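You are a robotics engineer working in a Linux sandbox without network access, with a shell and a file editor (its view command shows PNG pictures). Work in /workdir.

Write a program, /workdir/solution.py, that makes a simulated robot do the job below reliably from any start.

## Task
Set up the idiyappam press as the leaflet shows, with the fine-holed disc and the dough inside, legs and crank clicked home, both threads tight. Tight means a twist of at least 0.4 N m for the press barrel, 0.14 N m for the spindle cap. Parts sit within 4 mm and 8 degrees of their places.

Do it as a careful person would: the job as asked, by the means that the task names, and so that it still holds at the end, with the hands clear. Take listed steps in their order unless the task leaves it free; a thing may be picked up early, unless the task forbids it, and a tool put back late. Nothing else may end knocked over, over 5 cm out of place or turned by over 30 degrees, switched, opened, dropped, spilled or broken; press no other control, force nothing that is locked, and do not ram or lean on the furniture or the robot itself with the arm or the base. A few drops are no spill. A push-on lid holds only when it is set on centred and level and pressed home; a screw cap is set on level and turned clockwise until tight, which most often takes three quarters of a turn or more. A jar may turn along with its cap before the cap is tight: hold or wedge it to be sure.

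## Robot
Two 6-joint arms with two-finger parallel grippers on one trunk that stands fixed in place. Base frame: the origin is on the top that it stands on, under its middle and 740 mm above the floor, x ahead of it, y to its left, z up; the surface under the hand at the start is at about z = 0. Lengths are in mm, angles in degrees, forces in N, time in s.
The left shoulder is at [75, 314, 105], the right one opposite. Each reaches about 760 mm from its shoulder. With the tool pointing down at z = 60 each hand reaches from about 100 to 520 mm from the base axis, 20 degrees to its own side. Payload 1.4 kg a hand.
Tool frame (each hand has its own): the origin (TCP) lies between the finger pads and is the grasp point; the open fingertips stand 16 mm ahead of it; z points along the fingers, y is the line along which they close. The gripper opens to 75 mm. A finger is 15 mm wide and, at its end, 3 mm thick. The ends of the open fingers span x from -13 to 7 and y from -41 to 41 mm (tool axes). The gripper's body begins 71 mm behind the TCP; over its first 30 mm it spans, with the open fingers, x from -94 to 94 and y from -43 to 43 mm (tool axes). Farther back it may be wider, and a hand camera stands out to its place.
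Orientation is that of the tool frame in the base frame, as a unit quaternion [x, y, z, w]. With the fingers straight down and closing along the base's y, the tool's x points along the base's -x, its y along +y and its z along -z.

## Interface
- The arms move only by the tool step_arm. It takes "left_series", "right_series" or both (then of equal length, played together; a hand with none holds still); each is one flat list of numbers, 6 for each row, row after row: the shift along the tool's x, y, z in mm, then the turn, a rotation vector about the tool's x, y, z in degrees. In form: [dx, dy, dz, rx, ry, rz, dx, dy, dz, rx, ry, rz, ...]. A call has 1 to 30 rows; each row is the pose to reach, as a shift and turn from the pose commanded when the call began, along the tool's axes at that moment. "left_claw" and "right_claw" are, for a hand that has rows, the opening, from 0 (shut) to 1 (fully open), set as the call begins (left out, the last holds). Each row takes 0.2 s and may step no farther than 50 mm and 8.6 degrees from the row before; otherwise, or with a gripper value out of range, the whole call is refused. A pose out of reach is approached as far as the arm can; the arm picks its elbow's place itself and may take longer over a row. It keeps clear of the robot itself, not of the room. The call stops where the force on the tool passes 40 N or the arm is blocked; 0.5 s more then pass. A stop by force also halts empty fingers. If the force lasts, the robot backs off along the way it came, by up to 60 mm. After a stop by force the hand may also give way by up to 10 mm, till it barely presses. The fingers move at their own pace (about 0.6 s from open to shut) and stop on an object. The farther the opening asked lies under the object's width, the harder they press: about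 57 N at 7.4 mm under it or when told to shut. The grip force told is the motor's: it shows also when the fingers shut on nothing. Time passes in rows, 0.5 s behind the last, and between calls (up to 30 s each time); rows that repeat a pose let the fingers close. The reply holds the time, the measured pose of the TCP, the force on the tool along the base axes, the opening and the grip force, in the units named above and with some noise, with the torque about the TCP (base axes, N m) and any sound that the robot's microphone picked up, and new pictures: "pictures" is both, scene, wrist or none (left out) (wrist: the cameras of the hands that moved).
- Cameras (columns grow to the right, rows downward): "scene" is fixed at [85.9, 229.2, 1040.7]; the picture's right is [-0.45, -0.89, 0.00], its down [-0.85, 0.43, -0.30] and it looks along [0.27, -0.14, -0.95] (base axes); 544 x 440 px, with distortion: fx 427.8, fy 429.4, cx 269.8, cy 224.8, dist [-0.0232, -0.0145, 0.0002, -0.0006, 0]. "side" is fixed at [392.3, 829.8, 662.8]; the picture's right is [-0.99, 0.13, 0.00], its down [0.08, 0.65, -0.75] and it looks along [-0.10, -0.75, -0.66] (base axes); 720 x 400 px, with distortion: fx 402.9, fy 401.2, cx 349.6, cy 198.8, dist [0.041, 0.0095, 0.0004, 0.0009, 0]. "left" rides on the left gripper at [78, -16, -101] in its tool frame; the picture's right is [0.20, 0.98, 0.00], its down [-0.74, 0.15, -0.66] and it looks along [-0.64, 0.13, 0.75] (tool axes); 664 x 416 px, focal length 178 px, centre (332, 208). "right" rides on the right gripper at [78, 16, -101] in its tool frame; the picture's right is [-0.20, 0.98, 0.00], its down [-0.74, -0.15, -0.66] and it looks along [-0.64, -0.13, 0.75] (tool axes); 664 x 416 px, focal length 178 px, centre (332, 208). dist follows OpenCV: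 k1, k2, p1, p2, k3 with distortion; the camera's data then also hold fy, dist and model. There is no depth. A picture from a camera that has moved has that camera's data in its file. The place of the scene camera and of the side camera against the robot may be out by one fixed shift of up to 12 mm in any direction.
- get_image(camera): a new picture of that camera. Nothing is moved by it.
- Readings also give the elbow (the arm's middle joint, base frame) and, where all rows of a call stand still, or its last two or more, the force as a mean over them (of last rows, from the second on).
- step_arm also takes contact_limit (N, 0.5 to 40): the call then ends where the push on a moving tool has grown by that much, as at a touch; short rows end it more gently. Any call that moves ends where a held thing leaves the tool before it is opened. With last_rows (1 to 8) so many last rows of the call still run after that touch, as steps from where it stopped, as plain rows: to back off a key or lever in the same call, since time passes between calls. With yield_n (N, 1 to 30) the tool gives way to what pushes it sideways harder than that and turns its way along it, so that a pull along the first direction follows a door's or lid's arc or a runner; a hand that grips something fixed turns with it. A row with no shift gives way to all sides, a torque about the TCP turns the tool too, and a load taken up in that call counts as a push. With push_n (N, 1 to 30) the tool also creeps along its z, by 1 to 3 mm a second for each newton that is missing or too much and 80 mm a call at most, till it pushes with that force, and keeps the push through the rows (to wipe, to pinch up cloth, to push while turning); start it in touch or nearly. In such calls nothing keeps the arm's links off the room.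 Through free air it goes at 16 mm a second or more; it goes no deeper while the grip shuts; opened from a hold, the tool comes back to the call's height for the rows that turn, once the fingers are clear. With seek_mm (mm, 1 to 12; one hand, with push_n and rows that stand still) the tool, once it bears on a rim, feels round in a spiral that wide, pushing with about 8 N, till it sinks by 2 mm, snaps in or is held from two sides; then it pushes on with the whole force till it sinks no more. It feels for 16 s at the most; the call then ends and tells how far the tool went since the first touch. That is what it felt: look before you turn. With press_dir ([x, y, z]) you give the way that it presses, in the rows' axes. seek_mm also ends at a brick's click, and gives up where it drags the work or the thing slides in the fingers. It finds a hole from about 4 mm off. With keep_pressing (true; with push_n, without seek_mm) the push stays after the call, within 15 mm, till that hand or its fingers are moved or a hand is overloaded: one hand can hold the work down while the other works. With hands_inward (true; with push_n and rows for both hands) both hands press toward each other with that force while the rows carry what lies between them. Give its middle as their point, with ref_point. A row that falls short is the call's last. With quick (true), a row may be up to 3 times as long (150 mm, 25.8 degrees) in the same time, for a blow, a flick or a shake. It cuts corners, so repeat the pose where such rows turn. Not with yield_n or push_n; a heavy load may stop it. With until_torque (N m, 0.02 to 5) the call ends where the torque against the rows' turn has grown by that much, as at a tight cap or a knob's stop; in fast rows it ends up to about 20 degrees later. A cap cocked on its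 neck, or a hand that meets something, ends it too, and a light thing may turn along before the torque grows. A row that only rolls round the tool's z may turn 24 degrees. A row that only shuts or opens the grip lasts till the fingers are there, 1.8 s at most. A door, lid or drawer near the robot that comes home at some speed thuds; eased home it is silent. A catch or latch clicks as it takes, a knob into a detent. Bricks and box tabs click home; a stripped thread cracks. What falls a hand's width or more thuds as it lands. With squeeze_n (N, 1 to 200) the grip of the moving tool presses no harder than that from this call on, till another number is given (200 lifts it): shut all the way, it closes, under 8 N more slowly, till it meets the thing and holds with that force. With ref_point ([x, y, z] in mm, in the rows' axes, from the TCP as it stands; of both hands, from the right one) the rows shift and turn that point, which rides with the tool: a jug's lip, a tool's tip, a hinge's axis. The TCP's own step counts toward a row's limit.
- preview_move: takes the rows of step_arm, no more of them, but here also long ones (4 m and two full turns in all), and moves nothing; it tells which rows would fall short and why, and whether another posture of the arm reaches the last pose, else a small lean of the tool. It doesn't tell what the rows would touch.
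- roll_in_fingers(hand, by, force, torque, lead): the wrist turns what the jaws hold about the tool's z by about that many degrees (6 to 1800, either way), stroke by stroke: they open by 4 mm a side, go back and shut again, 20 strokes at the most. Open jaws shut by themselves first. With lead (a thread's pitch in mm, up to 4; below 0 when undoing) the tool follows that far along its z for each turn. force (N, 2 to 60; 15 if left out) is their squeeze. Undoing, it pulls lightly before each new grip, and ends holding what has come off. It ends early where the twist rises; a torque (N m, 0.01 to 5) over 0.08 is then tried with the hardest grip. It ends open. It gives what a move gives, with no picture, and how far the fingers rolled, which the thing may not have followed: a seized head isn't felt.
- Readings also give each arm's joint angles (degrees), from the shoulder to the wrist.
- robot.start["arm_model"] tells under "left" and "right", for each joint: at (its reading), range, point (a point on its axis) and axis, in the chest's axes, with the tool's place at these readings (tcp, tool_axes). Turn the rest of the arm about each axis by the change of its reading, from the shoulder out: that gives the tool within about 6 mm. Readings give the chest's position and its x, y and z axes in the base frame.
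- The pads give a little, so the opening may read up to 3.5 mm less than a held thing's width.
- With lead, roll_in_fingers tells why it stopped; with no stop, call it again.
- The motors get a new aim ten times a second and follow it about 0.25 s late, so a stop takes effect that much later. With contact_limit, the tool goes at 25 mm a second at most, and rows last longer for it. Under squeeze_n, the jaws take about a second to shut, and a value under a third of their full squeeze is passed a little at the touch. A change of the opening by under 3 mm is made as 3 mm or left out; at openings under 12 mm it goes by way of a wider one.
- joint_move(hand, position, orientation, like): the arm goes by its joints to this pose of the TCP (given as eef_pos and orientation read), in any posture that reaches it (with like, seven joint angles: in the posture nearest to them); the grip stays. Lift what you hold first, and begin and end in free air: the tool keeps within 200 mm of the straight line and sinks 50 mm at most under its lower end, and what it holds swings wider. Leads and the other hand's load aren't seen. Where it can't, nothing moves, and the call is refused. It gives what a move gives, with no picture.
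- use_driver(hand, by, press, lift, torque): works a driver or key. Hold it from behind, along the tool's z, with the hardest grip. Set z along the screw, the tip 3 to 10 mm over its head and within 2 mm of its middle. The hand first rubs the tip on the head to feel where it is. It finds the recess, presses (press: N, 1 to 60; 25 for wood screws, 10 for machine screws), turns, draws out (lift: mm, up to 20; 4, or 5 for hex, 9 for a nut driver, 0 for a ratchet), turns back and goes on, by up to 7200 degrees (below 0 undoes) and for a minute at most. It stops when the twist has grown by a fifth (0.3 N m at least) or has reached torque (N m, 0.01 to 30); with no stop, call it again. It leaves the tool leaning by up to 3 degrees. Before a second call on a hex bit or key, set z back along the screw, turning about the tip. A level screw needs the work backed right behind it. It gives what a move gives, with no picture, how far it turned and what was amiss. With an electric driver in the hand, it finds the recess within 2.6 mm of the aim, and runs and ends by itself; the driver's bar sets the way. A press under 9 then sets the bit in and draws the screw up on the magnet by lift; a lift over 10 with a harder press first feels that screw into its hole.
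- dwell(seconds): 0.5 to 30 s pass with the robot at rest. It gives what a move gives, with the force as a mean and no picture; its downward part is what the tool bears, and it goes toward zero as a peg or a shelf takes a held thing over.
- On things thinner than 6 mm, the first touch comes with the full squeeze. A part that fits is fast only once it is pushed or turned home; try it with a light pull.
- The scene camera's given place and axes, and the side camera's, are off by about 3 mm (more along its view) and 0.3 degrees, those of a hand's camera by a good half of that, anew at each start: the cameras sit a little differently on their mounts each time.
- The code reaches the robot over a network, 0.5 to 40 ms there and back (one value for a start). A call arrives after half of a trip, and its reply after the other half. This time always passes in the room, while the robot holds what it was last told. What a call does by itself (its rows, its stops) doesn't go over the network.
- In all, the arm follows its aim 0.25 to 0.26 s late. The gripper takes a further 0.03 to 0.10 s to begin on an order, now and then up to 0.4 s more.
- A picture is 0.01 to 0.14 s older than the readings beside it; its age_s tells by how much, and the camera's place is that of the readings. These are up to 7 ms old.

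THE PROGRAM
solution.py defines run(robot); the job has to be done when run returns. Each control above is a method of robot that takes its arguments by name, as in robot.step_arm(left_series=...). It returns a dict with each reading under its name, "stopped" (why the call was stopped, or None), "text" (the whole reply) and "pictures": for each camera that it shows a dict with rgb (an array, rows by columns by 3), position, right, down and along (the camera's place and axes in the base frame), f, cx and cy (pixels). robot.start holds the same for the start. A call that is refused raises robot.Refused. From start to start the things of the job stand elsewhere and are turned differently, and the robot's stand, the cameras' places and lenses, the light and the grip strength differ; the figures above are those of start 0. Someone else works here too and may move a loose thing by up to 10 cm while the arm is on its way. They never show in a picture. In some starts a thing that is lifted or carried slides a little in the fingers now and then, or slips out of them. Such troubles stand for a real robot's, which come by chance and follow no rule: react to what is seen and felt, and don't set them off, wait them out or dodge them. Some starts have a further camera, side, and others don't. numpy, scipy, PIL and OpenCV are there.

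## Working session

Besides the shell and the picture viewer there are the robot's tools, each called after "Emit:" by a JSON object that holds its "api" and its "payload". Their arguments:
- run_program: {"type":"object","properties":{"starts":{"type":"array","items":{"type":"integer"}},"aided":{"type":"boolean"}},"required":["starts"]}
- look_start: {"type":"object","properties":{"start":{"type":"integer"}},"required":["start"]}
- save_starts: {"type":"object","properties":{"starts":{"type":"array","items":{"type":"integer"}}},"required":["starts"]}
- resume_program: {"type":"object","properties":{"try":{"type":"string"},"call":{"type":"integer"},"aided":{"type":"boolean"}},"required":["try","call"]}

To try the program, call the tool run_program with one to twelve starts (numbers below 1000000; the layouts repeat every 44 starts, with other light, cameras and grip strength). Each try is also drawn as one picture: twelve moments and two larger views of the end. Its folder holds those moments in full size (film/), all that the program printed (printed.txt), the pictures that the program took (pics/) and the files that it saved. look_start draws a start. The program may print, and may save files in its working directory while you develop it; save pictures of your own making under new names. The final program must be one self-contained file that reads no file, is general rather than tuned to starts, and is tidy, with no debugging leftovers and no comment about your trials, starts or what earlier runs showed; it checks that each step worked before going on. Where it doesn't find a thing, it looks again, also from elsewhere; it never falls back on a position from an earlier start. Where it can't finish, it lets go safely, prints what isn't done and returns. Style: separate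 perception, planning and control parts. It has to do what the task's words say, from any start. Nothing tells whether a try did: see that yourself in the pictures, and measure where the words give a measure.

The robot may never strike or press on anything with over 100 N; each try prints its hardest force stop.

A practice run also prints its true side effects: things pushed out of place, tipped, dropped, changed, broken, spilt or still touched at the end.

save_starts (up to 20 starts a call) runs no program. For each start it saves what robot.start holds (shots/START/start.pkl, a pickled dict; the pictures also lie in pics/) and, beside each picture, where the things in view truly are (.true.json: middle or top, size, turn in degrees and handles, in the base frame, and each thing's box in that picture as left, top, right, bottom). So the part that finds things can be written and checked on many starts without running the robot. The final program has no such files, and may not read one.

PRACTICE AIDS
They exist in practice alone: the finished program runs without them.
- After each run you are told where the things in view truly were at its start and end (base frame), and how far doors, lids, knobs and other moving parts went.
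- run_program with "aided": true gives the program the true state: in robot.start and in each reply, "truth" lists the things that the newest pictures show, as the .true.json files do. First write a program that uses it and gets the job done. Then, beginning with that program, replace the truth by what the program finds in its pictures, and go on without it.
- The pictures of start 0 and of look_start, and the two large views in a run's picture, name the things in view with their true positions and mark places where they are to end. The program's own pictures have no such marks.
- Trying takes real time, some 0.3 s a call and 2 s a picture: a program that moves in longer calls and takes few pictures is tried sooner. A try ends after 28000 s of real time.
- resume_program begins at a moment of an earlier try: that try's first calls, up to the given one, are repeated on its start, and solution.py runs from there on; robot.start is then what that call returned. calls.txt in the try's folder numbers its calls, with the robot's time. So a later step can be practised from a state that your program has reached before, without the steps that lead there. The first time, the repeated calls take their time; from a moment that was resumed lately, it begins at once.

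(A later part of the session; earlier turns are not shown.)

```bash
cd /workdir; awk '$1>=400 && $1<=475' runs/036_start326/out.txt | cut -c1-220
```

```text
 400  press 4.5 hd 7.89 lag 0.98 miss [ 0.1 -0.8 -0.2] z 169.29 F [ 2.2 -2.4  6.7] M 0.12 gap 47.3
 401  press 4.5 hd -0.11 lag 1.13 miss [-0.1 -1.  -0. ] z 169.27 F [ 2.3 -1.5  5.4] M 0.13 gap 47.3
 402  press 4.5 hd -8.11 lag 1.19 miss [ 0.1 -0.7  0.1] z 169.41 F [ 1.3 -1.1  6.2] M 0.13 gap 47.3
 403  press 4.5 hd -16.11 lag 1.03 miss [-0.  -0.8 -0.2] z 169.22 F [ 1.6 -1.2  7.4] M 0.12 gap 47.3
 404  press 4.5 hd -24.11 lag 1.62 miss [-0.1 -0.8 -0.1] z 169.11 F [ 1.2 -1.3  7.2] M 0.27 gap 47.3
 405  press 18.0 hd -26.11 lag 1.63 miss [-1.7  0.6 -1.5] z 167.62 F [-0.3 -1.9 19.6] M 0.3 gap 47.3
 406  press 18.0 hd -28.11 lag 2.0 miss [-1.8  0.8 -0.3] z 167.35 F [-0.9 -1.6 18.5] M 0.35 gap 47.3
 407  press 18.0 hd -30.11 lag 2.57 miss [-1.7  0.6 -0.2] z 167.14 F [-1.2 -1.9 19.4] M 0.43 gap 47.3
 408  press 18.0 hd -32.11 lag 3.06 miss [-1.7  0.7  0. ] z 167.17 F [-0.8 -2.4 18.7] M 0.52 gap 47.3
 409  press 18.0 hd -34.11 lag 1.96 miss [-1.6  0.7 -0.7] z 166.46 F [ 0.4 -1.8 19.7] M 0.3 gap 47.1
 410  press 18.0 hd -36.11 lag 2.64 miss [-1.8  1.  -0.7] z 165.78 F [-1.6 -1.9 18. ] M 0.5 gap 46.9
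 411  press 18.0 hd -38.11 lag 3.39 miss [-1.7  0.9  0.1] z 165.93 F [-0.9 -2.3 20.1] M 0.58 gap 46.9
 412  press 18.0 hd -40.11 lag 4.08 miss [-1.6  0.8 -0.5] z 165.38 F [-2.3 -1.6 17.8] M 0.66 gap 46.9
 413  press 18.0 hd -42.11 lag 4.59 miss [-1.3  1.3 -1.1] z 164.26 F [-3.2 -1.7 16.7] M 0.73 gap 46.9
 414  press 0.0 hd -37.52 lag -0.02 miss [ 1.2 -2.6  3.8] z 168.07 F [-2.5  2.1 -0.5] M 0.03 gap 46.9
 415  fingers 68 -> 67.8
 417  sight_press 0.55 board@[367.9 162.1  -0. ] err[13.9  2.1 -0. ] yaw0.0 tilt 0.0/0 | barrel@[367.3 161.4  99. ] err[12.9  1.1  0. ] yaw-9.8 tilt 0.0/0 trim [-0.9 -1.9  2.5 -1.5 -0.9 -1.5]
 417  sight_part 0.68 barrel@[368.  161.9  99.1] err[13.6  1.6  0.1] yaw-2.5 tilt 0.0/0 trim [ 0.  -1.2  1.8 -1.   0.1 -0.7]
 417  === STEP 8 dough clock 699.5 cpu 91.1
 418  travel left [371.7  -7.2  95. ] -45 25 gap 54.9
 419  sight_part 0.73 dough@[371.7  -7.4   3.9] err[13.7  1.6 -0.1] yaw0.0 tilt 0.0/0 trim [-0.6  0.   0.1 -1.4 -0.1  0.7]
 420  approach z 71.92 miss [-0.2  1.3 -1.5] [0.  0.1 0.2] F [ 0.4 -0.6  1.6] gap 54.9
 421  approach z 59.92 miss [ 0.7 -0.6  1.4] [ 0.1 -0.1  0.1] F [0.4 0.5 1.8] gap 54.9
 422  sight_part 0.66 dough@[371.8  -7.5   4. ] err[13.8  1.5  0. ] yaw0.0 tilt 0.0/0 trim [-0.   1.6 -2.4 -0.4  1.2  1.1]
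 423  approach z 55.04 miss [0.  0.2 0.8] [0.1 0.1 0. ] F [1.2 0.1 1.5] gap 54.9
 424  approach z 50.04 miss [-0.5  0.6 -0.2] [0.1 0.  0. ] F [0.6 0.3 1.7] gap 54.9
 425  fingers 0 -> 32.7
 427  travel left [367.5 162.1 236.7] -24 25 gap 32.7
 428  sight_held 0.46 [-1.   0.3  0.9] [-0.3  0.3 -0.1] 0.52 [-1.   0.   1.7] [-1.2 -1.9 -1.3]
 428  sight_press 0.57 board@[367.9 162.3  -0. ] err[13.9  2.3 -0. ] yaw-0.2 tilt 0.0/0 | barrel@[368.  162.1  99.1] err[13.6  1.7  0.1] yaw-2.7 tilt 0.0/0 trim [-0.1 -2.4  2.5 -0.1  1.7  1.4]
 428  TRUE-taken [-0.2 -0.   0.4] tilt 0 0.23 TRUE-grip [ 0.8  0.1 -0.6] 0.25
 429  approach z 189.0 miss [ 0.2 -0.1  0.6] [-0.4 -0.  -0.1] F [ 4.5 -3.8  4.2] gap 32.7
 430  approach z 184.0 miss [-0.   0.1  0.2] [-0.3 -0.  -0.1] F [ 2.9 -1.9  2.9] gap 32.7
 431  sight_held 0.45 [-1.2  0.3  0.9] [-0.2  0.6 -0.1] 0.53 [-2.2  0.4  2. ] [-0.3  0.4 -2.1]
 431  sight_press 0.56 board@[367.6 162.3   0. ] err[13.6  2.3  0. ] yaw-0.0 tilt 0.0/0 | barrel@[367.7 162.1  99.1] err[13.3  1.8  0.1] yaw-2.6 tilt 0.0/0 trim [-0.2 -2.4  2.2 -0.3  1.2  0.5]
 431  TRUE-taken [-0.7  0.3 -0.5] tilt 1 0.41 TRUE-grip [ 1.5  0.8 -2.5] 0.29
 432  approach z 178.43 miss [ 0.9  0.5 -0.3] [-0.1 -0.2  0.1] F [ 3.6 -0.5  1.3] gap 32.7
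 433  approach z 172.86 miss [-0.3 -0.4  0.4] [ 0.1  0.  -0.2] F [ 3.2 -1.   2. ] gap 32.7
 434  approach z 167.29 miss [ 0.2  1.3 -1.1] [0.4 0.1 0.5] F [ 3.3 -1.2  1.5] gap 32.7
 435  approach z 161.71 miss [-0.6 -0.6  0.8] [ 0.1 -0.3  0.2] F [ 3.3 -0.9  1.8] gap 32.7
 436  approach z 156.14 miss [-0.9  1.   0.1] [ 0.3 -0.2  0.4] F [ 4.5 -3.1  2.3] gap 32.7
 437  approach z 150.57 miss [-0.2  0.7  0.2] [ 0.3 -0.1  0.4] F [ 3.1 -0.5  2.6] gap 32.7
 438  approach z 145.0 miss [-0.5  0.1 -0.3] [0.4 0.1 0.3] F [ 3.7 -2.1  2.6] gap 32.7
 439  press 0.0 hd -21.84 lag 0.05 miss [ 0.5  0.4 -0. ] z 144.65 F [ 1.1 -0.8  2.1] M 0.02 gap 32.7
 440  fingers 48 -> 35.5
 442  sight_press 0.56 board@[367.2 162.6   0. ] err[13.2  1.6  0. ] yaw-0.5 tilt 0.0/0 | barrel@[367.3 162.4  99.1] err[ 21.9  -1.9 -24.9] yaw-3.0 tilt 0.0/3 trim [-0.1 -1.8  3.  -0.3 -1.   0.4]
 442  sight_fitted 0.15 dough@[366.5 160.6  98.7] err[ 20.5  -4.4 -27.3] yaw-0.0 tilt 1.2/3 off [-0.8 -1.8 -0.3]
 442  !!! SETBACK the dough does not show in its place
 444  travel left [116.9 563.  236.2] 78 25 gap 35.9
 444  LOOK AGAIN 6
 445  travel left [243.2 532.7 165. ] -18 28 gap 36.1
 447  travel left [256.8 423.4 165. ] 32 28 gap 36.3
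 449  travel left [411.3 420.1 165. ] 78 20 gap 36.3
 451  travel left [349.2 236.6 165. ] -82 28 gap 74.9
 453  travel left [279.5 162.6 230. ] -32 22 gap 74.9
 455  travel left [ 233.8 -100.7  165. ] -9 30 gap 74.9
 457  travel left [116.9 563.  236.2] 78 25 gap 74.9
 458  travel right [ 382.3 -289.7  165. ] 70 28 gap 75.0
 460  travel right [ 357.3 -192.6  165. ] 20 8 gap 75.0
 462  travel right [ 214.2 -148.6  165. ] 44 28 gap 75.0
 464  travel right [288.8   3.6 165. ] 53 28 gap 75.0
 466  travel right [243.7 -70.9 165. ] -19 28 gap 75.0
 468  travel right [255.6 153.  165. ] 67 28 gap 75.0
 471  travel right [ 114.1 -553.8  233.9] -76 24 gap 75.0
 472  stock cpu 205.72 missing {'dough': 1}
 472  NEW board@[368. 162.   0.] err[14.  1.  0.] yaw-0.5 tilt 0.0/0
 472  === STEP 8 dough clock 805.0 cpu 205.72
 473  travel left [368.1 161.8 240. ] -24 28 gap 74.9
 474  sight_press 0.61 board@[367.7 162.7   0. ] err[13.7  1.7  0. ] yaw-0.4 tilt 0.0/0 | barrel@[367.9 162.5  99.1] err[  14.9 -216.    86.1] yaw-74.0 tilt 0.0/0 trim [ 1.5 -1.2  0.9  0.2  2.4  1.7]
 474  sight_fitted 0.13 dough@[368.  161.7  99.4] err[  17.  -215.3   86.4] yaw0.0 tilt 0.3/0 off [ 0.1 -0.8  0.4]
 474  !!! SETBACK the dough is not to be found
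```

```bash
cd /workdir; cat src/s60_plan.py src/s40_search.py
```

```text
# ======================================================================================
# Planning: reach, free space and routes
# ======================================================================================

def tool_at(point, heading, tilt):
    """The pose of the tool that has its tip at a point."""
    turn = tool_turn(heading, tilt)
    return pose(point - turn @ TIP, turn)


def radial(arm, point):
    return bearing(point - arm.kinematics.base)


def margin(arm, tool):
    return arm.kinematics.margin(arm.motors(tool))


def least_tilt(arm, spots, start=0.0, spare=3.0):
    """The least tilt at which the tip reaches all these points with their headings, or None."""
    for tilt in np.arange(start, 66, 2.0):
        if all(margin(arm, tool_at(point, heading, tilt)) > spare for point, heading in spots):
            return tilt
    return None


def column(centre, radius, height):
    return np.array([polar(radius, angle, z) + (*centre, 0)
                     for angle in range(0, 360, 15) for z in np.arange(0, height, 20)])


ROBOT_BODY = np.vstack([column((60, 300), 66, 180), column((60, -300), 66, 180),
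                        column((-30, 0), 60, 500)])


class Space:
    """What stands in the way of a hand: things, the robot's body, the table, the leaflet behind."""

    BACK_SLOPE = 0.6

    def __init__(self, things, back, floor=0.0, misses=()):
        self.points = np.vstack([ROBOT_BODY] + [thing.skin() for thing in things])
        self.back, self.floor, self.misses = back, floor, misses

    @classmethod
    def around(cls, bench, *left_out):
        return cls(bench.obstacles(*left_out), bench.extent(0)[1, 0], misses=bench.misses)

    def plus(self, thing):
        space = copy.copy(self)
        space.points = np.vstack([self.points, thing.skin()])
        return space

    def missed(self, tool):
        """How often the fingers have shut on nothing in much the same pose."""
        return sum(norm(tool[:3, 3] - miss[:3, 3]) < 15 and abs(tool[:3, 1] @ miss[:3, 1]) > 0.9
                   for miss in self.misses)

    def pinched(self, tool, how):
        """Whether anything lies in the way of the fingers as they shut on a part."""
        x, y, z = abs(apply(inverse(tool), self.points)).T
        return ((x < 8) & (y > how.width / 2 + 1.5) & (y < how.opening / 2) & (z < 16)).any()

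    def clearance(self, tool, hulls, above=-np.inf):
        """Least distance of hulls on the tool from what is in the way above a height."""
        points = self.points[(norm(self.points - tool[:3, 3]) < 230) & (self.points[:, 2] > above)]
        least = 100.0
        for hull, frame in hulls:
            frame = tool @ frame
            x, _, z = apply(frame, hull.corners).T
            least = min(least, (self.back + self.BACK_SLOPE * z - x).min())
            if self.floor > above:
                least = min(least, z.min() - self.floor)
            near = points[norm(points - apply(frame, hull.centre)) < hull.radius + least]
            if len(near):
                least = min(least, hull.distance(apply(inverse(frame), near)).min())
        return least


def hand_hulls(gap):
    return gripper_hulls(gap) + [(CAMERA_STALK, np.eye(4))]


LEEWAY = 32.0              # that a hand keeps from everything as it travels


def raised(arm, q, height, back):
    """Motor angles with the tip at a height at the least, and drawn back toward the arm's foot."""
    tool = arm.rig.chain(q)[2]
    point = apply(tool, TIP)
    point[2] = max(point[2], height)
    point -= polar(back, radial(arm, point))
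    tilt = least_tilt(arm, [(point, heading_of(tool))], tilt_of(tool), 1.0)
    return None if tilt is None else arm.motors(tool_at(point, heading_of(tool), tilt))


def tucked(q):
    """Motor angles with the hand drawn in and held high, on the same side of the arm's foot."""
    return np.array([q[0], -25, -20, 80, 0, q[5]])


def detours(arm, start, end):
    """Ways through the joints, as their corners: straight, by way of greater heights, or tucked in."""
    ways = [[start, end]]
    for height, back in itertools.product(range(100, 380, 40), (0, 110)):
        first, last = raised(arm, start, height, 0), raised(arm, end, height, back)
        options = [first], [last], [first, last], [first, tucked(start), tucked(end), last]
        ways += [[start, *vias, end] for vias in options if all(via is not None for via in vias)]
    return ways + [[start, tucked(start), tucked(end), end]]


def route(arm, space, hulls, start, end):
    """Corners of a short way through the joints that keeps clear, the more so the farther out."""
    def tool(q):
        return arm.rig.chain(q)[2]

    ends = [(tool(q)[:3, 3], space.clearance(tool(q), hulls)) for q in (start, end)]
    touching = min(0.0, *(room for _, room in ends)) - 3

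    def lack(corners):
        worst = 0.0
        for a, b in zip(corners, corners[1:]):
            for share in np.linspace(0, 1, 2 + int(abs(b - a).max() / 2.5))[1:]:
                here = tool(a + (b - a) * share)
                need = min(LEEWAY, *(room + 0.25 * norm(here[:3, 3] - at) for at, room in ends))
                clear = space.clearance(here, hulls)
                worst = max(worst, need - clear if clear > touching else np.inf)
                if worst >= best[0]:
                    return worst
        return worst

    best = np.inf, None
    for corners in sorted(detours(arm, start, end), key=lambda way: norm(np.diff(way, axis=0)).sum()):
        best = min(best, (lack(corners), corners), key=lambda entry: entry[0])
        if best[0] < 2.0:
            break
    if best[1] is None:
        raise Setback("the hand has no free way")
    return best[1][1:]


CLOSEST_REACH = 210.0      # from an arm's foot, at which its hand works freely


def rest_pose(arm):
    return arm.rig.chain(np.array([-78.0 * arm.sign, -10, -3, 81, 0, 0]))[2]


def survey_poses(arm, space, board, count=10):
    """Poses from which a hand sees the board and the trays, with its joints as varied as can be."""
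    options = []
    for x, y, swing, (z, lean) in itertools.product((-60, 0, 60), range(-330, 331, 55), (-50, 0, 50),
                                                    ((165, 0), (230, 0), (165, 28))):
        target = np.array([board[0] + x, board[1] + y, z])
        heading = radial(arm, target) + swing
        point = target - polar(0.45 * z + 2 * lean, heading)
        if norm((point - arm.kinematics.base)[:2]) > CLOSEST_REACH and abs(heading) < 85:
            tilt = least_tilt(arm, [(point, heading)], lean, 5.0)
            tool = tool_at(point, heading, tilt or 0.0)
            if (tilt is not None and tilt < 31 and arm.motors(tool)[2] > -52
                    and space.clearance(tool, hand_hulls(75)) > 28):
                options.append(tool)
    angles = np.array([arm.motors(tool) for tool in options]) * (1, 1, 0.7, 2, 1.5, 0.5)
    chosen = [min(range(len(options)), key=lambda i: norm(options[i][:2, 3] - board[:2] + (70, 0)))]
    while len(chosen) < count:
        chosen.append(norm(angles[:, None] - angles[chosen]).min(1).argmax())
    return [options[i] for i in sorted(chosen, key=lambda i: arm.sign * angles[i, 0])]


HOVER = 45.0               # over a part before it is taken
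ABOVE_ENTRY = 15.0         # over the press before a part goes in
STROKE = 96.0              # of the hand as it screws


@dataclass(frozen=True)
class Grasp:
    """Which arm takes a part, and how."""

    arm: object
    how: Handling
    heading: float
    tilt: float
    side: int = 1
    raised: float = 0.0        # of the tip, to keep the fingers off the table

    def tool(self, foot, turned=0.0):
        """The tool's pose when the part's foot is at a place and the part is turned by an angle."""
        how, heading = self.how, self.heading + turned
        point = foot + polar(self.side * how.offset, heading + 90, how.height)
        return (turn_about(point, polar(-self.side * how.flare, heading))
                @ tool_at(point, heading, self.tilt))

    def on(self, part, rise=0.0):
        """The tool's pose at a height over its grip on a part, however that leans."""
        height = self.how.height
        return self.tool(apply(part.pose, height * UP) + (self.raised + rise - height) * UP)


def effort(arm, space, tool, gap, rise, push=0.0):
    """How awkward it is to come down by a height to a pose and to push there; inf if impossible."""
    low, high = arm.motors(tool), arm.motors(shifted(tool, rise * UP))
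    lead = arm.lead(low, TIP, -push * UP)
    spare = min(arm.kinematics.margin(q) for q in (low, high, low + lead))
    if spare < 2.5 or min(apply(tool, hull.corners)[:, 2].min() for hull in (*PALM, CAMERA_STALK)) < 12:
        return np.inf
    fingertips = apply(tool, TIP)[2] - TIP_DEPTH
    room = min(space.clearance(shifted(tool, height * UP), hand_hulls(gap), fingertips + 1)
               for height in np.linspace(0, rise, 3))
    if room < 2:
        return np.inf
    return (2 * max(0, 12 - room) + 0.08 * abs(low[5]) + 0.4 * max(0, -40 - low[2])
            + max(0, 6 - spare) + 2 * max(0, abs(lead).max() - 15) + 25 * space.missed(tool))


def headings(arm, place):
    return radial(arm, place) + np.arange(-90, 91, 15)


def obstacles(bench, part):
    """What the hand must miss as it takes a part: all else, and the crank's own knob."""
    space = Space.around(bench, part)
    return space.plus(part) if part.kind == "crank" else space


def lift_of(bench, part):
    """How far a part has to be lifted straight up to be free."""
    return max(HOVER, bench.on_board(part) * (HANDLING[part.kind].entry + ABOVE_ENTRY - part.place[2]))


def plan_transfer(arms, bench, part, goal):
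    """The best grasp for taking a part to a goal, and the angle that it is turned by on the way."""
    how, space, lift = HANDLING[part.kind], obstacles(bench, part), lift_of(bench, part)
    foot = goal[:3, 3] * (1, 1, 0) + how.let_go * UP
    rise, period = how.entry + ABOVE_ENTRY - how.let_go, part.shape.period
    shortfall = 0.0 if bench.on_stand(part) else max(TIP_DEPTH - 1.5 - how.height, 0.0)
    best = np.inf, None, None
    for tilt, arm, side in itertools.product(range(4, 60, 3), arms, (1, -1)[:1 + bool(how.offset)]):
        if tilt >= best[0]:
            break

        @functools.cache
        def placing(heading):
            tool = Grasp(arm, how, heading, tilt, side).tool(foot)
            return effort(arm, space, tool, how.parting, rise, how.push)

        for heading in headings(arm, part.place):
            grasp = Grasp(arm, how, heading, tilt, side, shortfall)
            cost = tilt + effort(arm, space, grasp.on(part), how.opening, lift)
            if cost >= best[0] or space.pinched(grasp.on(part), how):
                continue
            ends = []
            if period:
                turn = yaw_of(goal) - yaw_of(part.pose)
                ends += [(wrap(heading + turn + k), 0) for k in np.arange(0, 360, period)]
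            if part.kind != "bracket":
                ends += [(end, 10 * bool(period)) for end in headings(arm, foot)]
            for end, penalty in ends:
                if cost + penalty + placing(end) < best[0]:
                    best = cost + penalty + placing(end), grasp, wrap(end - heading)
    if best[1] is None:
        raise Setback(f"no arm can bring the {part.kind} to its place")
    return best[1:]


def plan_regrip(arms, bench, part, push, stroke=0.0):
    """The best grasp for pushing a part of the press, or for turning it by a stroke."""
    how, space = HANDLING[part.kind], obstacles(bench, part)
    best = np.inf, None
    for tilt, arm in itertools.product(range(4, 60, 3), arms):
        if tilt >= best[0]:
            break
        for heading in headings(arm, part.place) + stroke / 2:
            grasp = Grasp(arm, how, heading, tilt)
            cost = tilt + max(effort(arm, space, grasp.tool(part.place, turned), how.opening, rise, push)
                              for turned, rise in ((0, 25), (-stroke / 2, 0), (-stroke - 12, 0)))
            best = min(best, (cost, grasp), key=lambda entry: entry[0])
    if best[1] is None:
        raise Setback(f"no arm can get hold of the {part.kind}")
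    return best[1]


def fallen_grasps(arms, space, part, leans, heights):
    """Grasps of a fallen part with the fingers leaning toward its foot, the easiest first."""
    with_part, options = space.plus(part), []
    lowest_tip = part.skin()[:, 2].min() + TIP_DEPTH + 2.5
    for arm, lean, height, way in itertools.product(arms, leans, heights, (1, -1)):
        how = replace(HANDLING[part.kind], height=height, **FALLS[part.kind].grip)
        heading = bearing(-way * part.pose[:3, 2])
        side = np.sign(part.pose[:3, 0] @ polar(1, heading + 90))
        shortfall = max(lowest_tip - apply(part.pose, height * UP)[2], 0)
        grasp = Grasp(arm, how, heading, way * lean, side, shortfall)
        if not space.pinched(grasp.on(part), how):
            cost = effort(arm, with_part, grasp.on(part), how.opening, HOVER)
            options.append((cost + 0.5 * abs(lean - leans[0]), grasp))
    return [grasp for cost, grasp in sorted(options, key=lambda entry: entry[0]) if cost < np.inf]


def set_downs(arms, bench, space, part, lean):
    """Poses with a lean in which a part may be left; a leg stands only in its hole."""
    if part.kind == "leg" and lean == 0:
        return [bench.goal("leg") @ turn for turn in yaws(360, 20)]
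    roll = Rotation.from_matrix(part.pose[:3, :3]).as_euler("ZYZ", degrees=True)[2]
    spots = [spot for spot in bench.bare_spots()
             if all(norm((spot - arm.kinematics.base)[:2]) > CLOSEST_REACH for arm in arms)]
    poses = [shifted(resting(part.kind, yaw, lean, roll), spot)
             for yaw in range(0, 360, 20) for spot in spots]
    return [end for end in poses if space.clearance(end, Thing(part.kind, np.eye(4)).hulls(), 0.5) > 22]


def plan_righting(arms, bench, part):
    """A grasp for a fallen part, and a pose to bring it to: standing, or else lying handier."""
    fall, space = FALLS[part.kind], Space.around(bench, part)
    steep = range(42, 26, -3), fall.heights[:1]
    anyhow = sorted(range(-42, 43, 6), key=abs), fall.heights
    for grips, lean in ((steep, fall.rights_itself), (anyhow, fall.lean)):
        ends = [Thing(part.kind, end) for end in set_downs(arms, bench, space, part, lean)]
        for grasp in fallen_grasps(arms, space, part, *grips)[:8]:
            hold, how = inverse(part.pose) @ grasp.on(part), grasp.how
            costs = [effort(grasp.arm, space.plus(end), end.pose @ hold, how.parting, HOVER,
                            how.push * bench.on_board(end)) for end in ends]
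            for cost, end in sorted(zip(costs, ends), key=lambda entry: entry[0]):
                if cost < np.inf and (grips is steep or len(fallen_grasps(arms, space, end, *steep)) > 3):
                    return grasp, end
    raise Setback(f"no arm can stand the {part.kind} up")
# ======================================================================================
# Perception: searching the table for things
# ======================================================================================

WORK_AREA = np.array([(140.0, -620.0), (560.0, 640.0)])


def grid(area, step):
    (x0, y0), (x1, y1) = area
    return np.mgrid[x0:x1:step, y0:y1:step, 0:1].reshape(3, -1).T


def around(place, radius):
    return np.array([place[:2] - radius, place[:2] + radius])


def likeness(views, shape, slack, stance, places):
    """A quick measure of how well a shape shows when shifted to each of some places near together."""
    turn, places = stance[:3, :3], places + stance[:3, 3]
    frame = pose(places.mean(0), turn)
    sums, counts = np.zeros((2, 2, len(places)))
    for view in views:
        if not view.inside(view.project(frame[:3, 3]), -60):
            continue
        points, tangents, source = view.outline(shape, frame)
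        if not len(points):
            continue
        keep = thinned(source, 48 // len(set(source)))
        points, tangents = points[keep] @ turn.T, tangents[keep] @ turn.T
        normals = view.normals(points + frame[:3, 3], tangents)[1]
        directions = np.rint(bearing(normals.T) / 180 * View.DIRECTIONS).astype(int) % View.DIRECTIONS
        probes = [(0, view.edge_maps(slack), directions, points)]
        probes += [(1, view.map(solid.colour)[None], 0, solid.surface(8) @ turn.T)
                   for solid in shape.solids if solid.colour]
        for cue, maps, channels, offsets in probes:
            values, seen = view.look_up(maps, channels, places[:, None] + offsets)
            sums[cue] += values.mean(1)
            counts[cue] += seen.mean(1)
    edges, colours = sums / (counts + 0.3)
    return edges * (0.3 + 0.7 * colours)


def rim_contrast(views, stance, places):
    """A quick measure of how well a tray's rim parts dark from light at each of some places."""
    tray = SHAPES["tray"].solids[0]
    core, normal = tray.outline(20.0)
    rims = [apply(stance, core + normal * (tray.radius + out) + 6 * UP) for out in (-7, 7)]
    total = 0.0
    for view in views:
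        (inner, _), (outer, seen) = (view.look_up(view.map("dark")[None], 0, places[:, None] + rim)
                                     for rim in rims)
        total += (inner * (1 - outer) * seen).mean(1)
    return total


def scan(measure, stances, places, count):
    """The poses that are best by a measure, no two of them at the same spot."""
    if not len(places):
        return []
    cells = np.unique((places[:, :2] - places[0, :2]) // 110 @ (1, 100), return_inverse=True)[1]
    scores = np.zeros((len(stances), len(places)))
    for (i, stance), cell in itertools.product(enumerate(stances), range(cells.max() + 1)):
        scores[i, cells == cell] = measure(stance, places[cells == cell])
    poses = []
    for _ in range(count):
        i, j = np.unravel_index(scores.argmax(), scores.shape)
        poses.append(shifted(stances[i], places[j]))
        scores[:, norm(places - places[j]) < 15] = 0
    return poses


def yaws(period, step):
    return [upright((0, 0, 0), yaw) for yaw in np.arange(0, period or 1, step)]


def vacant(places, things):
    """The places on which none of the things stands."""
    hulls = [item for thing in things for item in thing.hulls()]
    for (hull, frame), rise in itertools.product(hulls, (6, 12)):
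        places = places[hull.distance(apply(inverse(frame), places + rise * UP)) > 3]
    return places


def changed(before, after, places):
    """The places near which two views of a fixed camera differ."""
    old, new = (np.log(cv2.GaussianBlur(view.image, (0, 0), 0.8) + 10) for view in (before, after))
    share = cv2.blur((abs(new - old).max(-1) > 0.2).astype(np.float32), (9, 9))
    return places[sample(share, after.project(places + 6 * UP)) > 0.15]


def standing(views, kind, places, others, count):
    """Things of a kind that may stand upright at some places, with how well each matches."""
    shape, found = SHAPES[kind], []
    core, axis = shape.core()
    measure = functools.partial(likeness, views, core, 1)
    for spot in scan(measure, yaws(0, 1), vacant(places, others) - axis, count):
        poses = [turn_about(apply(spot, axis), rotvec(turn)) @ spot for turn in yaws(shape.period, 6)]
        thing = Thing(kind, max(poses, key=lambda p: likeness(views, shape, 1, p, np.zeros((1, 3)))[0]))
        fit(views, [thing], [on_table(thing, 4, 6)], (3, 2), others=others)
        found.append((match(views, thing, others), thing))
    return found


def lying(views, kind, places, others, count):
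    """Things of a kind that may have fallen over at some places, with how well each matches."""
    fall, found = FALLS[kind], []
    stances = [resting(kind, yaw, fall.lean, roll) for yaw in range(0, 360, 12) for roll in fall.rolls]
    measure = functools.partial(likeness, views, Thing(kind, stances[0]).shape, 2)
    for spot in scan(measure, stances, vacant(places, others), count):
        thing = Thing(kind, spot)
        fit(views, [thing], [on_table(thing, 6, 8)], (5, 3, 2), others=others)
        found.append((match(views, thing, others), thing))
    return found


def dropped(views, kind, places, others, count):
    """Things of a kind that may have landed at some places in any way, also aslant on an edge."""
    found = lying(views, kind, places, others, count + 2) if kind in FALLS else []
    if kind != "leg":
        found += standing(views, kind, places, others, count)
    for quality, level in found[:]:
        thing = Thing(kind, level.pose)
        freedom = Freedom([thing], (5, 5, 5, 10, 10, 6), pose(thing.skin().mean(0)))
        fit(views, [thing], [freedom], (8, 5, 3, 2), others=others)
        aslant = match(views, thing, others)
        if aslant > quality + 0.1 and norm(rotvec(thing.pose @ inverse(level.pose))) > 3:
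            found.append((aslant, thing))
    faint = 0.14 * (kind == "leg")         # a lying leg mirrors what it lies on
    return [(quality + faint, thing) for quality, thing in found]


def best_first(found):
    return sorted(found, key=lambda entry: -entry[0])


def find_trays(views):
    """The two trays, left one first."""
    places, trays = grid(WORK_AREA + [(90, 110), (-90, -110)], 10.0), []
    for _ in range(2):
        found = []
        for spot in scan(functools.partial(rim_contrast, views), yaws(180, 4), places, 2):
            tray = Thing("tray", spot)
            fit(views, [tray], [on_table(tray, 10, 5)], (5, 3, 2))
            found.append((match(views, tray), tray))
        trays.append(best_first(found)[0][1])
        places = places[norm(places - trays[-1].place) > 260]
    return sorted(trays, key=lambda tray: -tray.place[1])


def coarseness(views, disc, others):
    """How dark the darkest hole in a disc's face is beside the brass: fine holes hardly show."""
    spots = np.mgrid[-26:26, -26:26, 4:5].reshape(3, -1).T
    face, points = norm(spots[:, :2]) < 17, apply(disc.pose, spots)
    brush, depths = cv2.getStructuringElement(cv2.MORPH_ELLIPSE, (17, 17)), []
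    for view in sorted(views, key=lambda view: norm(view.eye - disc.place) ** 2 / view.eye[2]):
        if len(depths) < 3 and view.visible(points[face], set(others) - {disc}).all():
            light = sample(view.image, view.project(points))[:, :2].mean(1)
            light = cv2.GaussianBlur(light.reshape(52, 52), (0, 0), 1.0)
            brass = cv2.morphologyEx(light, cv2.MORPH_CLOSE, brush)
            depths.append(1 - (light / (brass + 1)).ravel()[face].min())
    return np.mean(depths) if depths else 1.0
```

```bash
cd /workdir; grep -h "fingers [1-9]" runs/0[2-3]*/out.txt | awk '{d=$3-$5; if (d>1.5) print FILENAME,$0}' | sort | uniq -c | sort -rn | head -20; grep -c "fingers 48" runs/0[2-3]*/out.txt | awk -F: '{s+=$2} END{print s}'
```

```text
      1 -  440  fingers 48 -> 35.5
      1 -  418  fingers 48 -> 36.0
58
```

```bash
cd /workdir; for f in runs/03[3-6]*/out.txt; do grep -B14 "fingers 48" $f | grep -E "TRUE-taken|press 0.0|fingers 48" | tail -3 | tr '\n' ' ' | sed 's/  */ /g' | awk -v f=$f '{print substr(f,6,12), $0}' | cut -c1-230; done
```

```text
033_start176  435 TRUE-taken [ 1.3 0.2 -0.5] tilt 0 0.19 TRUE-grip [ 1.6 0.8 -0.7] 0.13 443 press 0.0 hd -38.51 lag 0.09 miss [0.8 1. 0.3] z 145.26 F [ 2.2 -1. 2.2] M 0.0 gap 31.4 444 fingers 48 -> 47.5 
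033_start223  425 TRUE-taken [-10.7 0.4 -5.2] tilt 10 10.07 TRUE-grip [-4.7 1.1 1.9] 1.44 433 press 0.0 hd 43.68 lag 0.2 miss [-0.4 0.8 0.5] z 147.55 F [-1. -1.7 -1.2] M 0.0 gap 29.1 434 fingers 48 -> 48.3 
033_start226  400 TRUE-taken [-1.1 0.1 -0.8] tilt 1 0.35 TRUE-grip [-0.4 0.2 -1.2] 0.06 408 press 0.0 hd -39.88 lag 0.22 miss [0.6 0.6 0.1] z 145.47 F [-0.8 -0.7 -0.5] M 0.03 gap 32.7 409 fingers 48 -> 47.6 
033_start227  401 TRUE-taken [-1. -0.9 -0.7] tilt 0 0.08 TRUE-grip [-0.2 -0.5 -0.9] 0.29 409 press 0.0 hd -23.05 lag 0.25 miss [ 0.8 0.6 -0.3] z 143.97 F [0.1 0.2 0. ] M 0.07 gap 31.3 410 fingers 48 -> 48.3 
033_start233  505 TRUE-taken [-0.2 -0.5 -0.4] tilt 1 0.92 TRUE-grip [-1.2 -0.7 -0.5] 0.34 513 press 0.0 hd 35.82 lag 0.03 miss [ 0.4 -0.2 0.1] z 145.92 F [1.8 1.1 0.8] M -0.04 gap 30.6 514 fingers 48 -> 47.7 
033_start236  441 TRUE-taken [ 0.8 0.8 -0.8] tilt 1 1.07 TRUE-grip [ 0.4 0.6 -0.6] 0.7 449 press 0.0 hd 37.67 lag -0.23 miss [ 0.8 -1.1 0.3] z 145.75 F [ 0.9 1.5 -0.4] M -0.02 gap 30.4 450 fingers 48 -> 47.5 
033_start238  914 TRUE-taken [-0.2 -0.5 0.4] tilt 0 0.25 TRUE-grip [-0.2 -0.2 0.2] 0.46 922 press 0.0 hd -24.42 lag -0.01 miss [ 0.2 -0.1 -0.5] z 145.81 F [ 0.4 0.3 -0.5] M -0.02 gap 31.3 923 fingers 48 -> 48.0 
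033_start239  409 TRUE-taken [-0.7 1. 0.1] tilt 0 0.7 TRUE-grip [-0.4 1. -0. ] 0.67 417 press 0.0 hd -33.76 lag -0.28 miss [-1.3 -0.3 -0.4] z 144.55 F [-0.8 -0.5 -2.1] M 0.01 gap 31.2 418 fingers 48 -> 36.0 
035_start265  493 TRUE-taken [-0.2 0.1 -0.9] tilt 0 0.39 TRUE-grip [-0.4 0.3 -0.9] 0.32 501 press 0.0 hd -25.54 lag -0.01 miss [ 0.4 -0.2 -0.3] z 144.37 F [-0.3 0.1 -0.5] M 0.0 gap 30.6 502 fingers 48 -> 47.5 
035_start266  396 TRUE-taken [ 0.4 -0.7 -0.5] tilt 0 0.42 TRUE-grip [ 0.5 -0.1 -0.8] 0.39 404 press 0.0 hd -26.45 lag 0.19 miss [ 0.5 0.6 -0.2] z 144.57 F [ 0.5 0.1 -0.1] M 0.05 gap 31.4 405 fingers 48 -> 47.6 
035_start268  421 TRUE-taken [-1.9 -1.2 0.2] tilt 1 0.53 TRUE-grip [-1.2 -1. -0.4] 0.45 429 press 0.0 hd -37.96 lag 0.03 miss [ 0.5 0.5 -0.6] z 143.39 F [ 0. -0.5 -0.7] M 0.05 gap 32.5 430 fingers 48 -> 47.5 
035_start269  440 TRUE-taken [-0.7 -0.6 0.6] tilt 0 0.03 TRUE-grip [-1.1 -0.4 0.4] 0.21 448 press 0.0 hd 33.4 lag -0.17 miss [ 0.7 -0.1 -0.3] z 144.91 F [ 0.1 0.4 -0.6] M 0.05 gap 30.8 449 fingers 48 -> 47.8 
035_start272  412 TRUE-taken [-0.6 0.3 -1.4] tilt 1 0.9 TRUE-grip [ 1.1 0.6 -1.6] 0.47 420 press 0.0 hd -37.85 lag 0.01 miss [ 0.4 0.8 -0.3] z 144.08 F [-0.5 -0.4 -0.5] M 0.0 gap 32.4 421 fingers 48 -> 47.6 
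035_start273  440 TRUE-taken [ 1.5 0.3 -1. ] tilt 1 0.94 TRUE-grip [ 1. -0.1 -1.3] 0.52 448 press 0.0 hd 34.83 lag -0.11 miss [ 0. -0.2 0.3] z 146.41 F [0.3 0.7 0.3] M -0.01 gap 31.2 449 fingers 48 -> 48.0 
035_start274  408 TRUE-taken [-0.2 -0.5 -1. ] tilt 1 0.72 TRUE-grip [-0.3 -0.7 -1.2] 0.45 416 press 0.0 hd 30.53 lag -0.35 miss [ 1. -1.3 0.2] z 145.48 F [2.9 3.6 4.8] M -0.08 gap 31.1 417 fingers 48 -> 48.3 
035_start275  403 TRUE-taken [ 0.2 0.6 -1.4] tilt 0 0.32 TRUE-grip [ 0.6 1.1 -1.3] 0.56 411 press 0.0 hd -32.39 lag -0.23 miss [-0.2 -1. -1.1] z 144.14 F [ 0.8 0.7 -0.5] M 0.01 gap 31.0 412 fingers 48 -> 48.0 
036_start320  411 TRUE-taken [ 1.7 -0. -1.1] tilt 1 1.22 TRUE-grip [ 0.2 -0.3 -1. ] 0.2 419 press 0.0 hd 29.99 lag -0.1 miss [ 0.1 -0.1 -0.1] z 144.96 F [ 1.2 -0.3 -1.4] M 0.04 gap 30.7 420 fingers 48 -> 47.7 
036_start321  404 TRUE-taken [-0.3 -0.3 -0.5] tilt 1 0.48 TRUE-grip [ 0.1 -0.3 -1. ] 0.47 412 press 0.0 hd 35.51 lag 0.23 miss [-0.6 0.9 -0. ] z 145.12 F [ 1.5 -0.2 -0.8] M 0.02 gap 31.7 413 fingers 48 -> 47.7 
036_start324  517 TRUE-taken [-0.4 0.1 -2. ] tilt 1 0.66 TRUE-grip [ 0.3 -0.2 -1.8] 0.31 525 press 0.0 hd 36.6 lag -0.17 miss [ 1.3 -2.3 -1.3] z 143.63 F [2. 3.2 0.8] M -0.09 gap 30.4 526 fingers 48 -> 48.4 
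036_start325  399 TRUE-taken [-0.3 -0.4 -0.8] tilt 0 0.46 TRUE-grip [-0.1 0.1 -0.9] 0.14 407 press 0.0 hd -26.74 lag -0.12 miss [-0. -1. -0.2] z 144.67 F [-0.8 0. -0.9] M -0.07 gap 31.5 408 fingers 48 -> 48.4 
036_start326  431 TRUE-taken [-0.7 0.3 -0.5] tilt 1 0.41 TRUE-grip [ 1.5 0.8 -2.5] 0.29 439 press 0.0 hd -21.84 lag 0.05 miss [ 0.5 0.4 -0. ] z 144.65 F [ 1.1 -0.8 2.1] M 0.02 gap 32.7 440 fingers 48 -> 35.5 
036_start327  408 TRUE-taken [-0.6 0.7 0.2] tilt 0 0.22 TRUE-grip [-0.5 1.2 -0.2] 0.44 416 press 0.0 hd -36.7 lag -0.29 miss [-0.7 -1. 0. ] z 147.17 F [ 0.7 -0.7 0.1] M -0.05 gap 31.2 417 fingers 48 -> 48.2 
```

```bash
cd /workdir; awk '$1>=44 && $1<=110' runs/036_start323/out.txt | grep -v found | cut -c1-220
```

```text
  44  travel right [197.5  33.6 165. ] 68 28 gap 75.0
  46  travel right [233.6  88.4 165. ] 8 26 gap 75.0
  48  travel right [ 112.7 -547.7  230.4] -78 22 gap 75.0
  48  left [-0.2 -0.2  0.6  4.5  0.1  1.1 -1.6 -1.6  1.6 -0.1  0.   0.1 21.7 -7.5 -3.5 -0.1 -0.4 -0. ]
  48  right [ 0.3  0.3  0.2  0.5  1.4 -1.7 -1.6  0.1  0.1  0.  -0.  -0.   3.7 -6.3 -0.4  0.1 -0.8  0. ]
  48  cpu 54.06
  48  === STEP 0 leg clock 96.3 cpu 54.06
  49  travel left [413.1 584.4 120. ] 54 10 gap 40.0
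  51  sight_part 0.43 leg@[412.9 584.1   6.9] err[ 2.9 -7.9 -0.1] yaw0.0 tilt 0.0/0 trim [ 1.6  0.4  2.2  0.4  0.4 -1.3]
  52  approach z 96.93 miss [-2.3  0.9 -1.9] [-0.3  0.2  0.3] F [6.4 6.1 3.2] gap 40.0
  53  approach z 84.93 miss [ 0.4 -0.2 -0.4] [-0.2  0.3 -0. ] F [5.2 5.6 2.2] gap 40.0
  54  sight_part 0.49 leg@[412.9 584.3   6.9] err[ 2.9 -7.7 -0.1] yaw0.0 tilt 0.0/0 trim [ 0.2  0.4  1.4 -0.8  0.5 -1.4]
  55  approach z 79.86 miss [-0.  -0.7 -1.5] [-0.2  0.3 -0. ] F [5.7 3.9 1.9] gap 40.0
  56  approach z 74.86 miss [-0.3 -0.9  0.1] [-0.1  0.3 -0. ] F [5.7 4.1 1.5] gap 40.0
  57  fingers 0 -> 13.2
  59  travel left [367.9 161.9 102.8] -24 10 gap 13.1
  60  sight_held 0.39 [-3.1  1.5 -0.7] [ 1.   1.9 -0. ] 0.44 [  2.9   0.1 -10.4] [-0.4 -2.7  0.7]
  60  sight_press 0.6 board@[306.5 155.6  -0. ] err[ 1.5 -8.4 -0. ] yaw-0.2 tilt 0.0/0 trim [ 0.   0.8  0.2 -2.3  0.2 -0.1]
  60  TRUE-taken [-1.7  0.2 -2.7] tilt 3 0.76 TRUE-grip [ 0.   0.2 -1.9] 2.88
  61  approach z 30.0 miss [ 0.7 -0.6 -0.4] [ 0.2 -0.4  0.2] F [ 3.7 -1.1  1. ] gap 13.1
  62  approach z 25.0 miss [ 0.2 -0.1 -1.2] [ 0.3 -0.1 -0. ] F [-0.5 -0.4  0.6] gap 13.1
  63  sight_held 0.34 [-3.3  1.7 -0.3] [ 1.3  2.3 -0. ] 0.43 [ 3.2 -0.1 -9.8] [-0.4 -2.5  1.7]
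  63  sight_press 0.61 board@[306.5 155.5  -0. ] err[ 1.5 -8.5 -0. ] yaw-0.3 tilt 0.0/0 trim [-0.6  0.7 -1.2 -1.4  0.5 -0.7]
  63  TRUE-taken [-1.4 -0.3 -2.4] tilt 1 2.18 TRUE-grip [-2.4 -0.8  7.6] 4.71
  64  approach z 13.0 miss [ 0.9  0.7 -1.2] [ 0.  -0.2  0.1] F [-6.7  2.3 -3.3] gap 13.1
  65  approach z 7.0 miss [0.8 0.3 4.4] [ 0.1 -0.2 -0. ] F [1.5 0.5 5.3] gap 13.1
  66  press 3 hd -25.88 lag 0.11 miss [1.  1.6 2.4] z 11.79 F [ 1.9 -1.   4.8] M 0.02 gap 13.1
  67  press 6 hd -25.88 lag -0.01 miss [0.5 0.8 1.8] z 11.25 F [ 1.1 -0.9  6.1] M -0.03 gap 13.1
  68  press 9 hd -25.88 lag -0.02 miss [0.2 0.5 1.6] z 10.97 F [ 0.4 -0.4  8.3] M -0.05 gap 13.1
  69  press 12 hd -25.88 lag -0.03 miss [0.1 0.6 1. ] z 10.45 F [-0.5  0.  10.9] M 0.0 gap 13.1
  70  press 6 hd -25.88 lag 0.08 miss [0.8 1.5 4.2] z 11.25 F [ 1.4 -1.3  8.6] M 0.0 gap 13.1
  71  press 10 hd -25.88 lag -0.1 miss [0.1 0.7 3.7] z 10.69 F [ 1.6  0.3 10. ] M -0.04 gap 13.1
  72  press 14 hd -25.88 lag -0.09 miss [-0.1  0.4  2.6] z 9.61 F [-1.1  1.4 13.6] M 0.0 gap 13.1
  73  press 17 hd -25.88 lag -0.04 miss [-0.3  0.3  2.3] z 9.27 F [ 1.1 -0.1 17.8] M -0.01 gap 13.1
  74  press 20 hd -25.88 lag -0.04 miss [-0.6  0.4  1.8] z 8.84 F [-1.2  1.4 18.9] M 0.0 gap 13.1
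  75  press 23 hd -25.88 lag -0.08 miss [-0.4  0.5  1.5] z 8.48 F [-0.7  0.5 22.1] M -0.01 gap 13.1
  76  press 26 hd -25.88 lag -0.2 miss [-0.6 -0.4  0.9] z 7.9 F [-2.5  1.9 22.5] M -0.03 gap 13.1
  77  press 29 hd -25.88 lag -0.09 miss [-0.6  0.4 -2.2] z 4.78 F [-1.8  0.6 24.1] M 0.01 gap 13.1
  78  press 32 hd -25.88 lag -0.13 miss [ 1.4 -1.7 -4.4] z 2.56 F [-0.5  0.3 27.3] M 0.0 gap 13.1
  79  press 35 hd -25.88 lag -0.02 miss [11.8 -5.9 -8.4] z -1.35 F [ 2.  -0.4 25.3] M -0.02 gap 13.2
  79  !!! SETBACK the leg does not click home
  80  PUT DOWN [412.9 584.3   6.9] 0.0
  81  travel left [413.2 584.6 129.6] 52 8 gap 13.0
  83  sight_part 0.54 tray@[339.7 460.5   0. ] err[ 2.7 -7.5  0. ] yaw0.4 tilt 0.0/0 | tray@[ 337.9 -120.4    0. ] err[   0.9 -588.4    0. ] yaw-19.5 tilt 0.0/0 trim [ 1.1  1.4  2.   3.5  5.  -3.3]
  84  approach z 46.86 miss [37.7 33.5 -0.2] [ 5.5 -6.5  0.6] F [ 2.2  2.7 -1.9] gap 13.0
  85  approach z 41.86 miss [19.9 18.2 -1.7] [ 2.9 -3.6  0.6] F [ 7.4  6.1 -0.3] gap 13.0
  86  approach z 36.86 miss [12.4 10.5 -0.7] [ 1.7 -2.2  0.6] F [5.8 5.6 0.3] gap 13.0
  87  approach z 31.86 miss [ 0.9  0.8 -0.9] [ 0.  -0.3  0.6] F [6.5 5.9 2.1] gap 13.0
  88  approach z 26.86 miss [2.1 1.9 0.5] [ 0.1 -0.6  0.6] F [4.1 3.2 0.8] gap 13.0
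  89  approach z 21.86 miss [ 1.1  0.8 -1.9] [-0.2 -0.3  0.6] F [5.8 4.9 2.2] gap 13.0
  90  approach z 16.86 miss [ 0.5  0.8 -1. ] [-0.1 -0.4  0.6] F [5.6 4.6 2.2] gap 13.0
  91  approach z 9.86 miss [ 0.1 -0.3 -0.5] [-0.2 -0.3  0.6] F [6.3 4.6 1.7] gap 13.0
  92  approach z 6.86 miss [ 2.1 -0.2  1.1] [ 0.1 -0.4  0.5] F [-5.9 -5.  -3.6] gap 13.0
  93  approach z 4.86 miss [-2.3 -2.9 -3.3] [-0.9  0.6  0.6] F [ 1.9  1.1 -0.3] gap 13.0
  94  press 0.0 hd 52.75 lag -0.24 miss [ 0.8 -0.7  1.1] z 2.65 F [-4.2 -4.6 -4.2] M 0.0 gap 13.0
  95  fingers 36 -> 36.0
  96  > ['heard: thud, thud']
  97  travel left [129.3 519.7 221.5] 77 17 gap 36.0
  97  LOOK AGAIN 6
  98  travel left [243.2 527.5 165. ] -19 28 gap 75.0
 100  travel left [255. 418. 165.] 31 28 gap 75.0
 102  travel left [346.5 356.8 165. ] 81 28 gap 75.0
 104  travel left [350.7 229.8 165. ] -83 28 gap 75.0
 106  travel left [248.8 147.2 165. ] -39 2 gap 75.0
 108  travel left [ 292.4 -114.5  165. ] -4 30 gap 75.0
```

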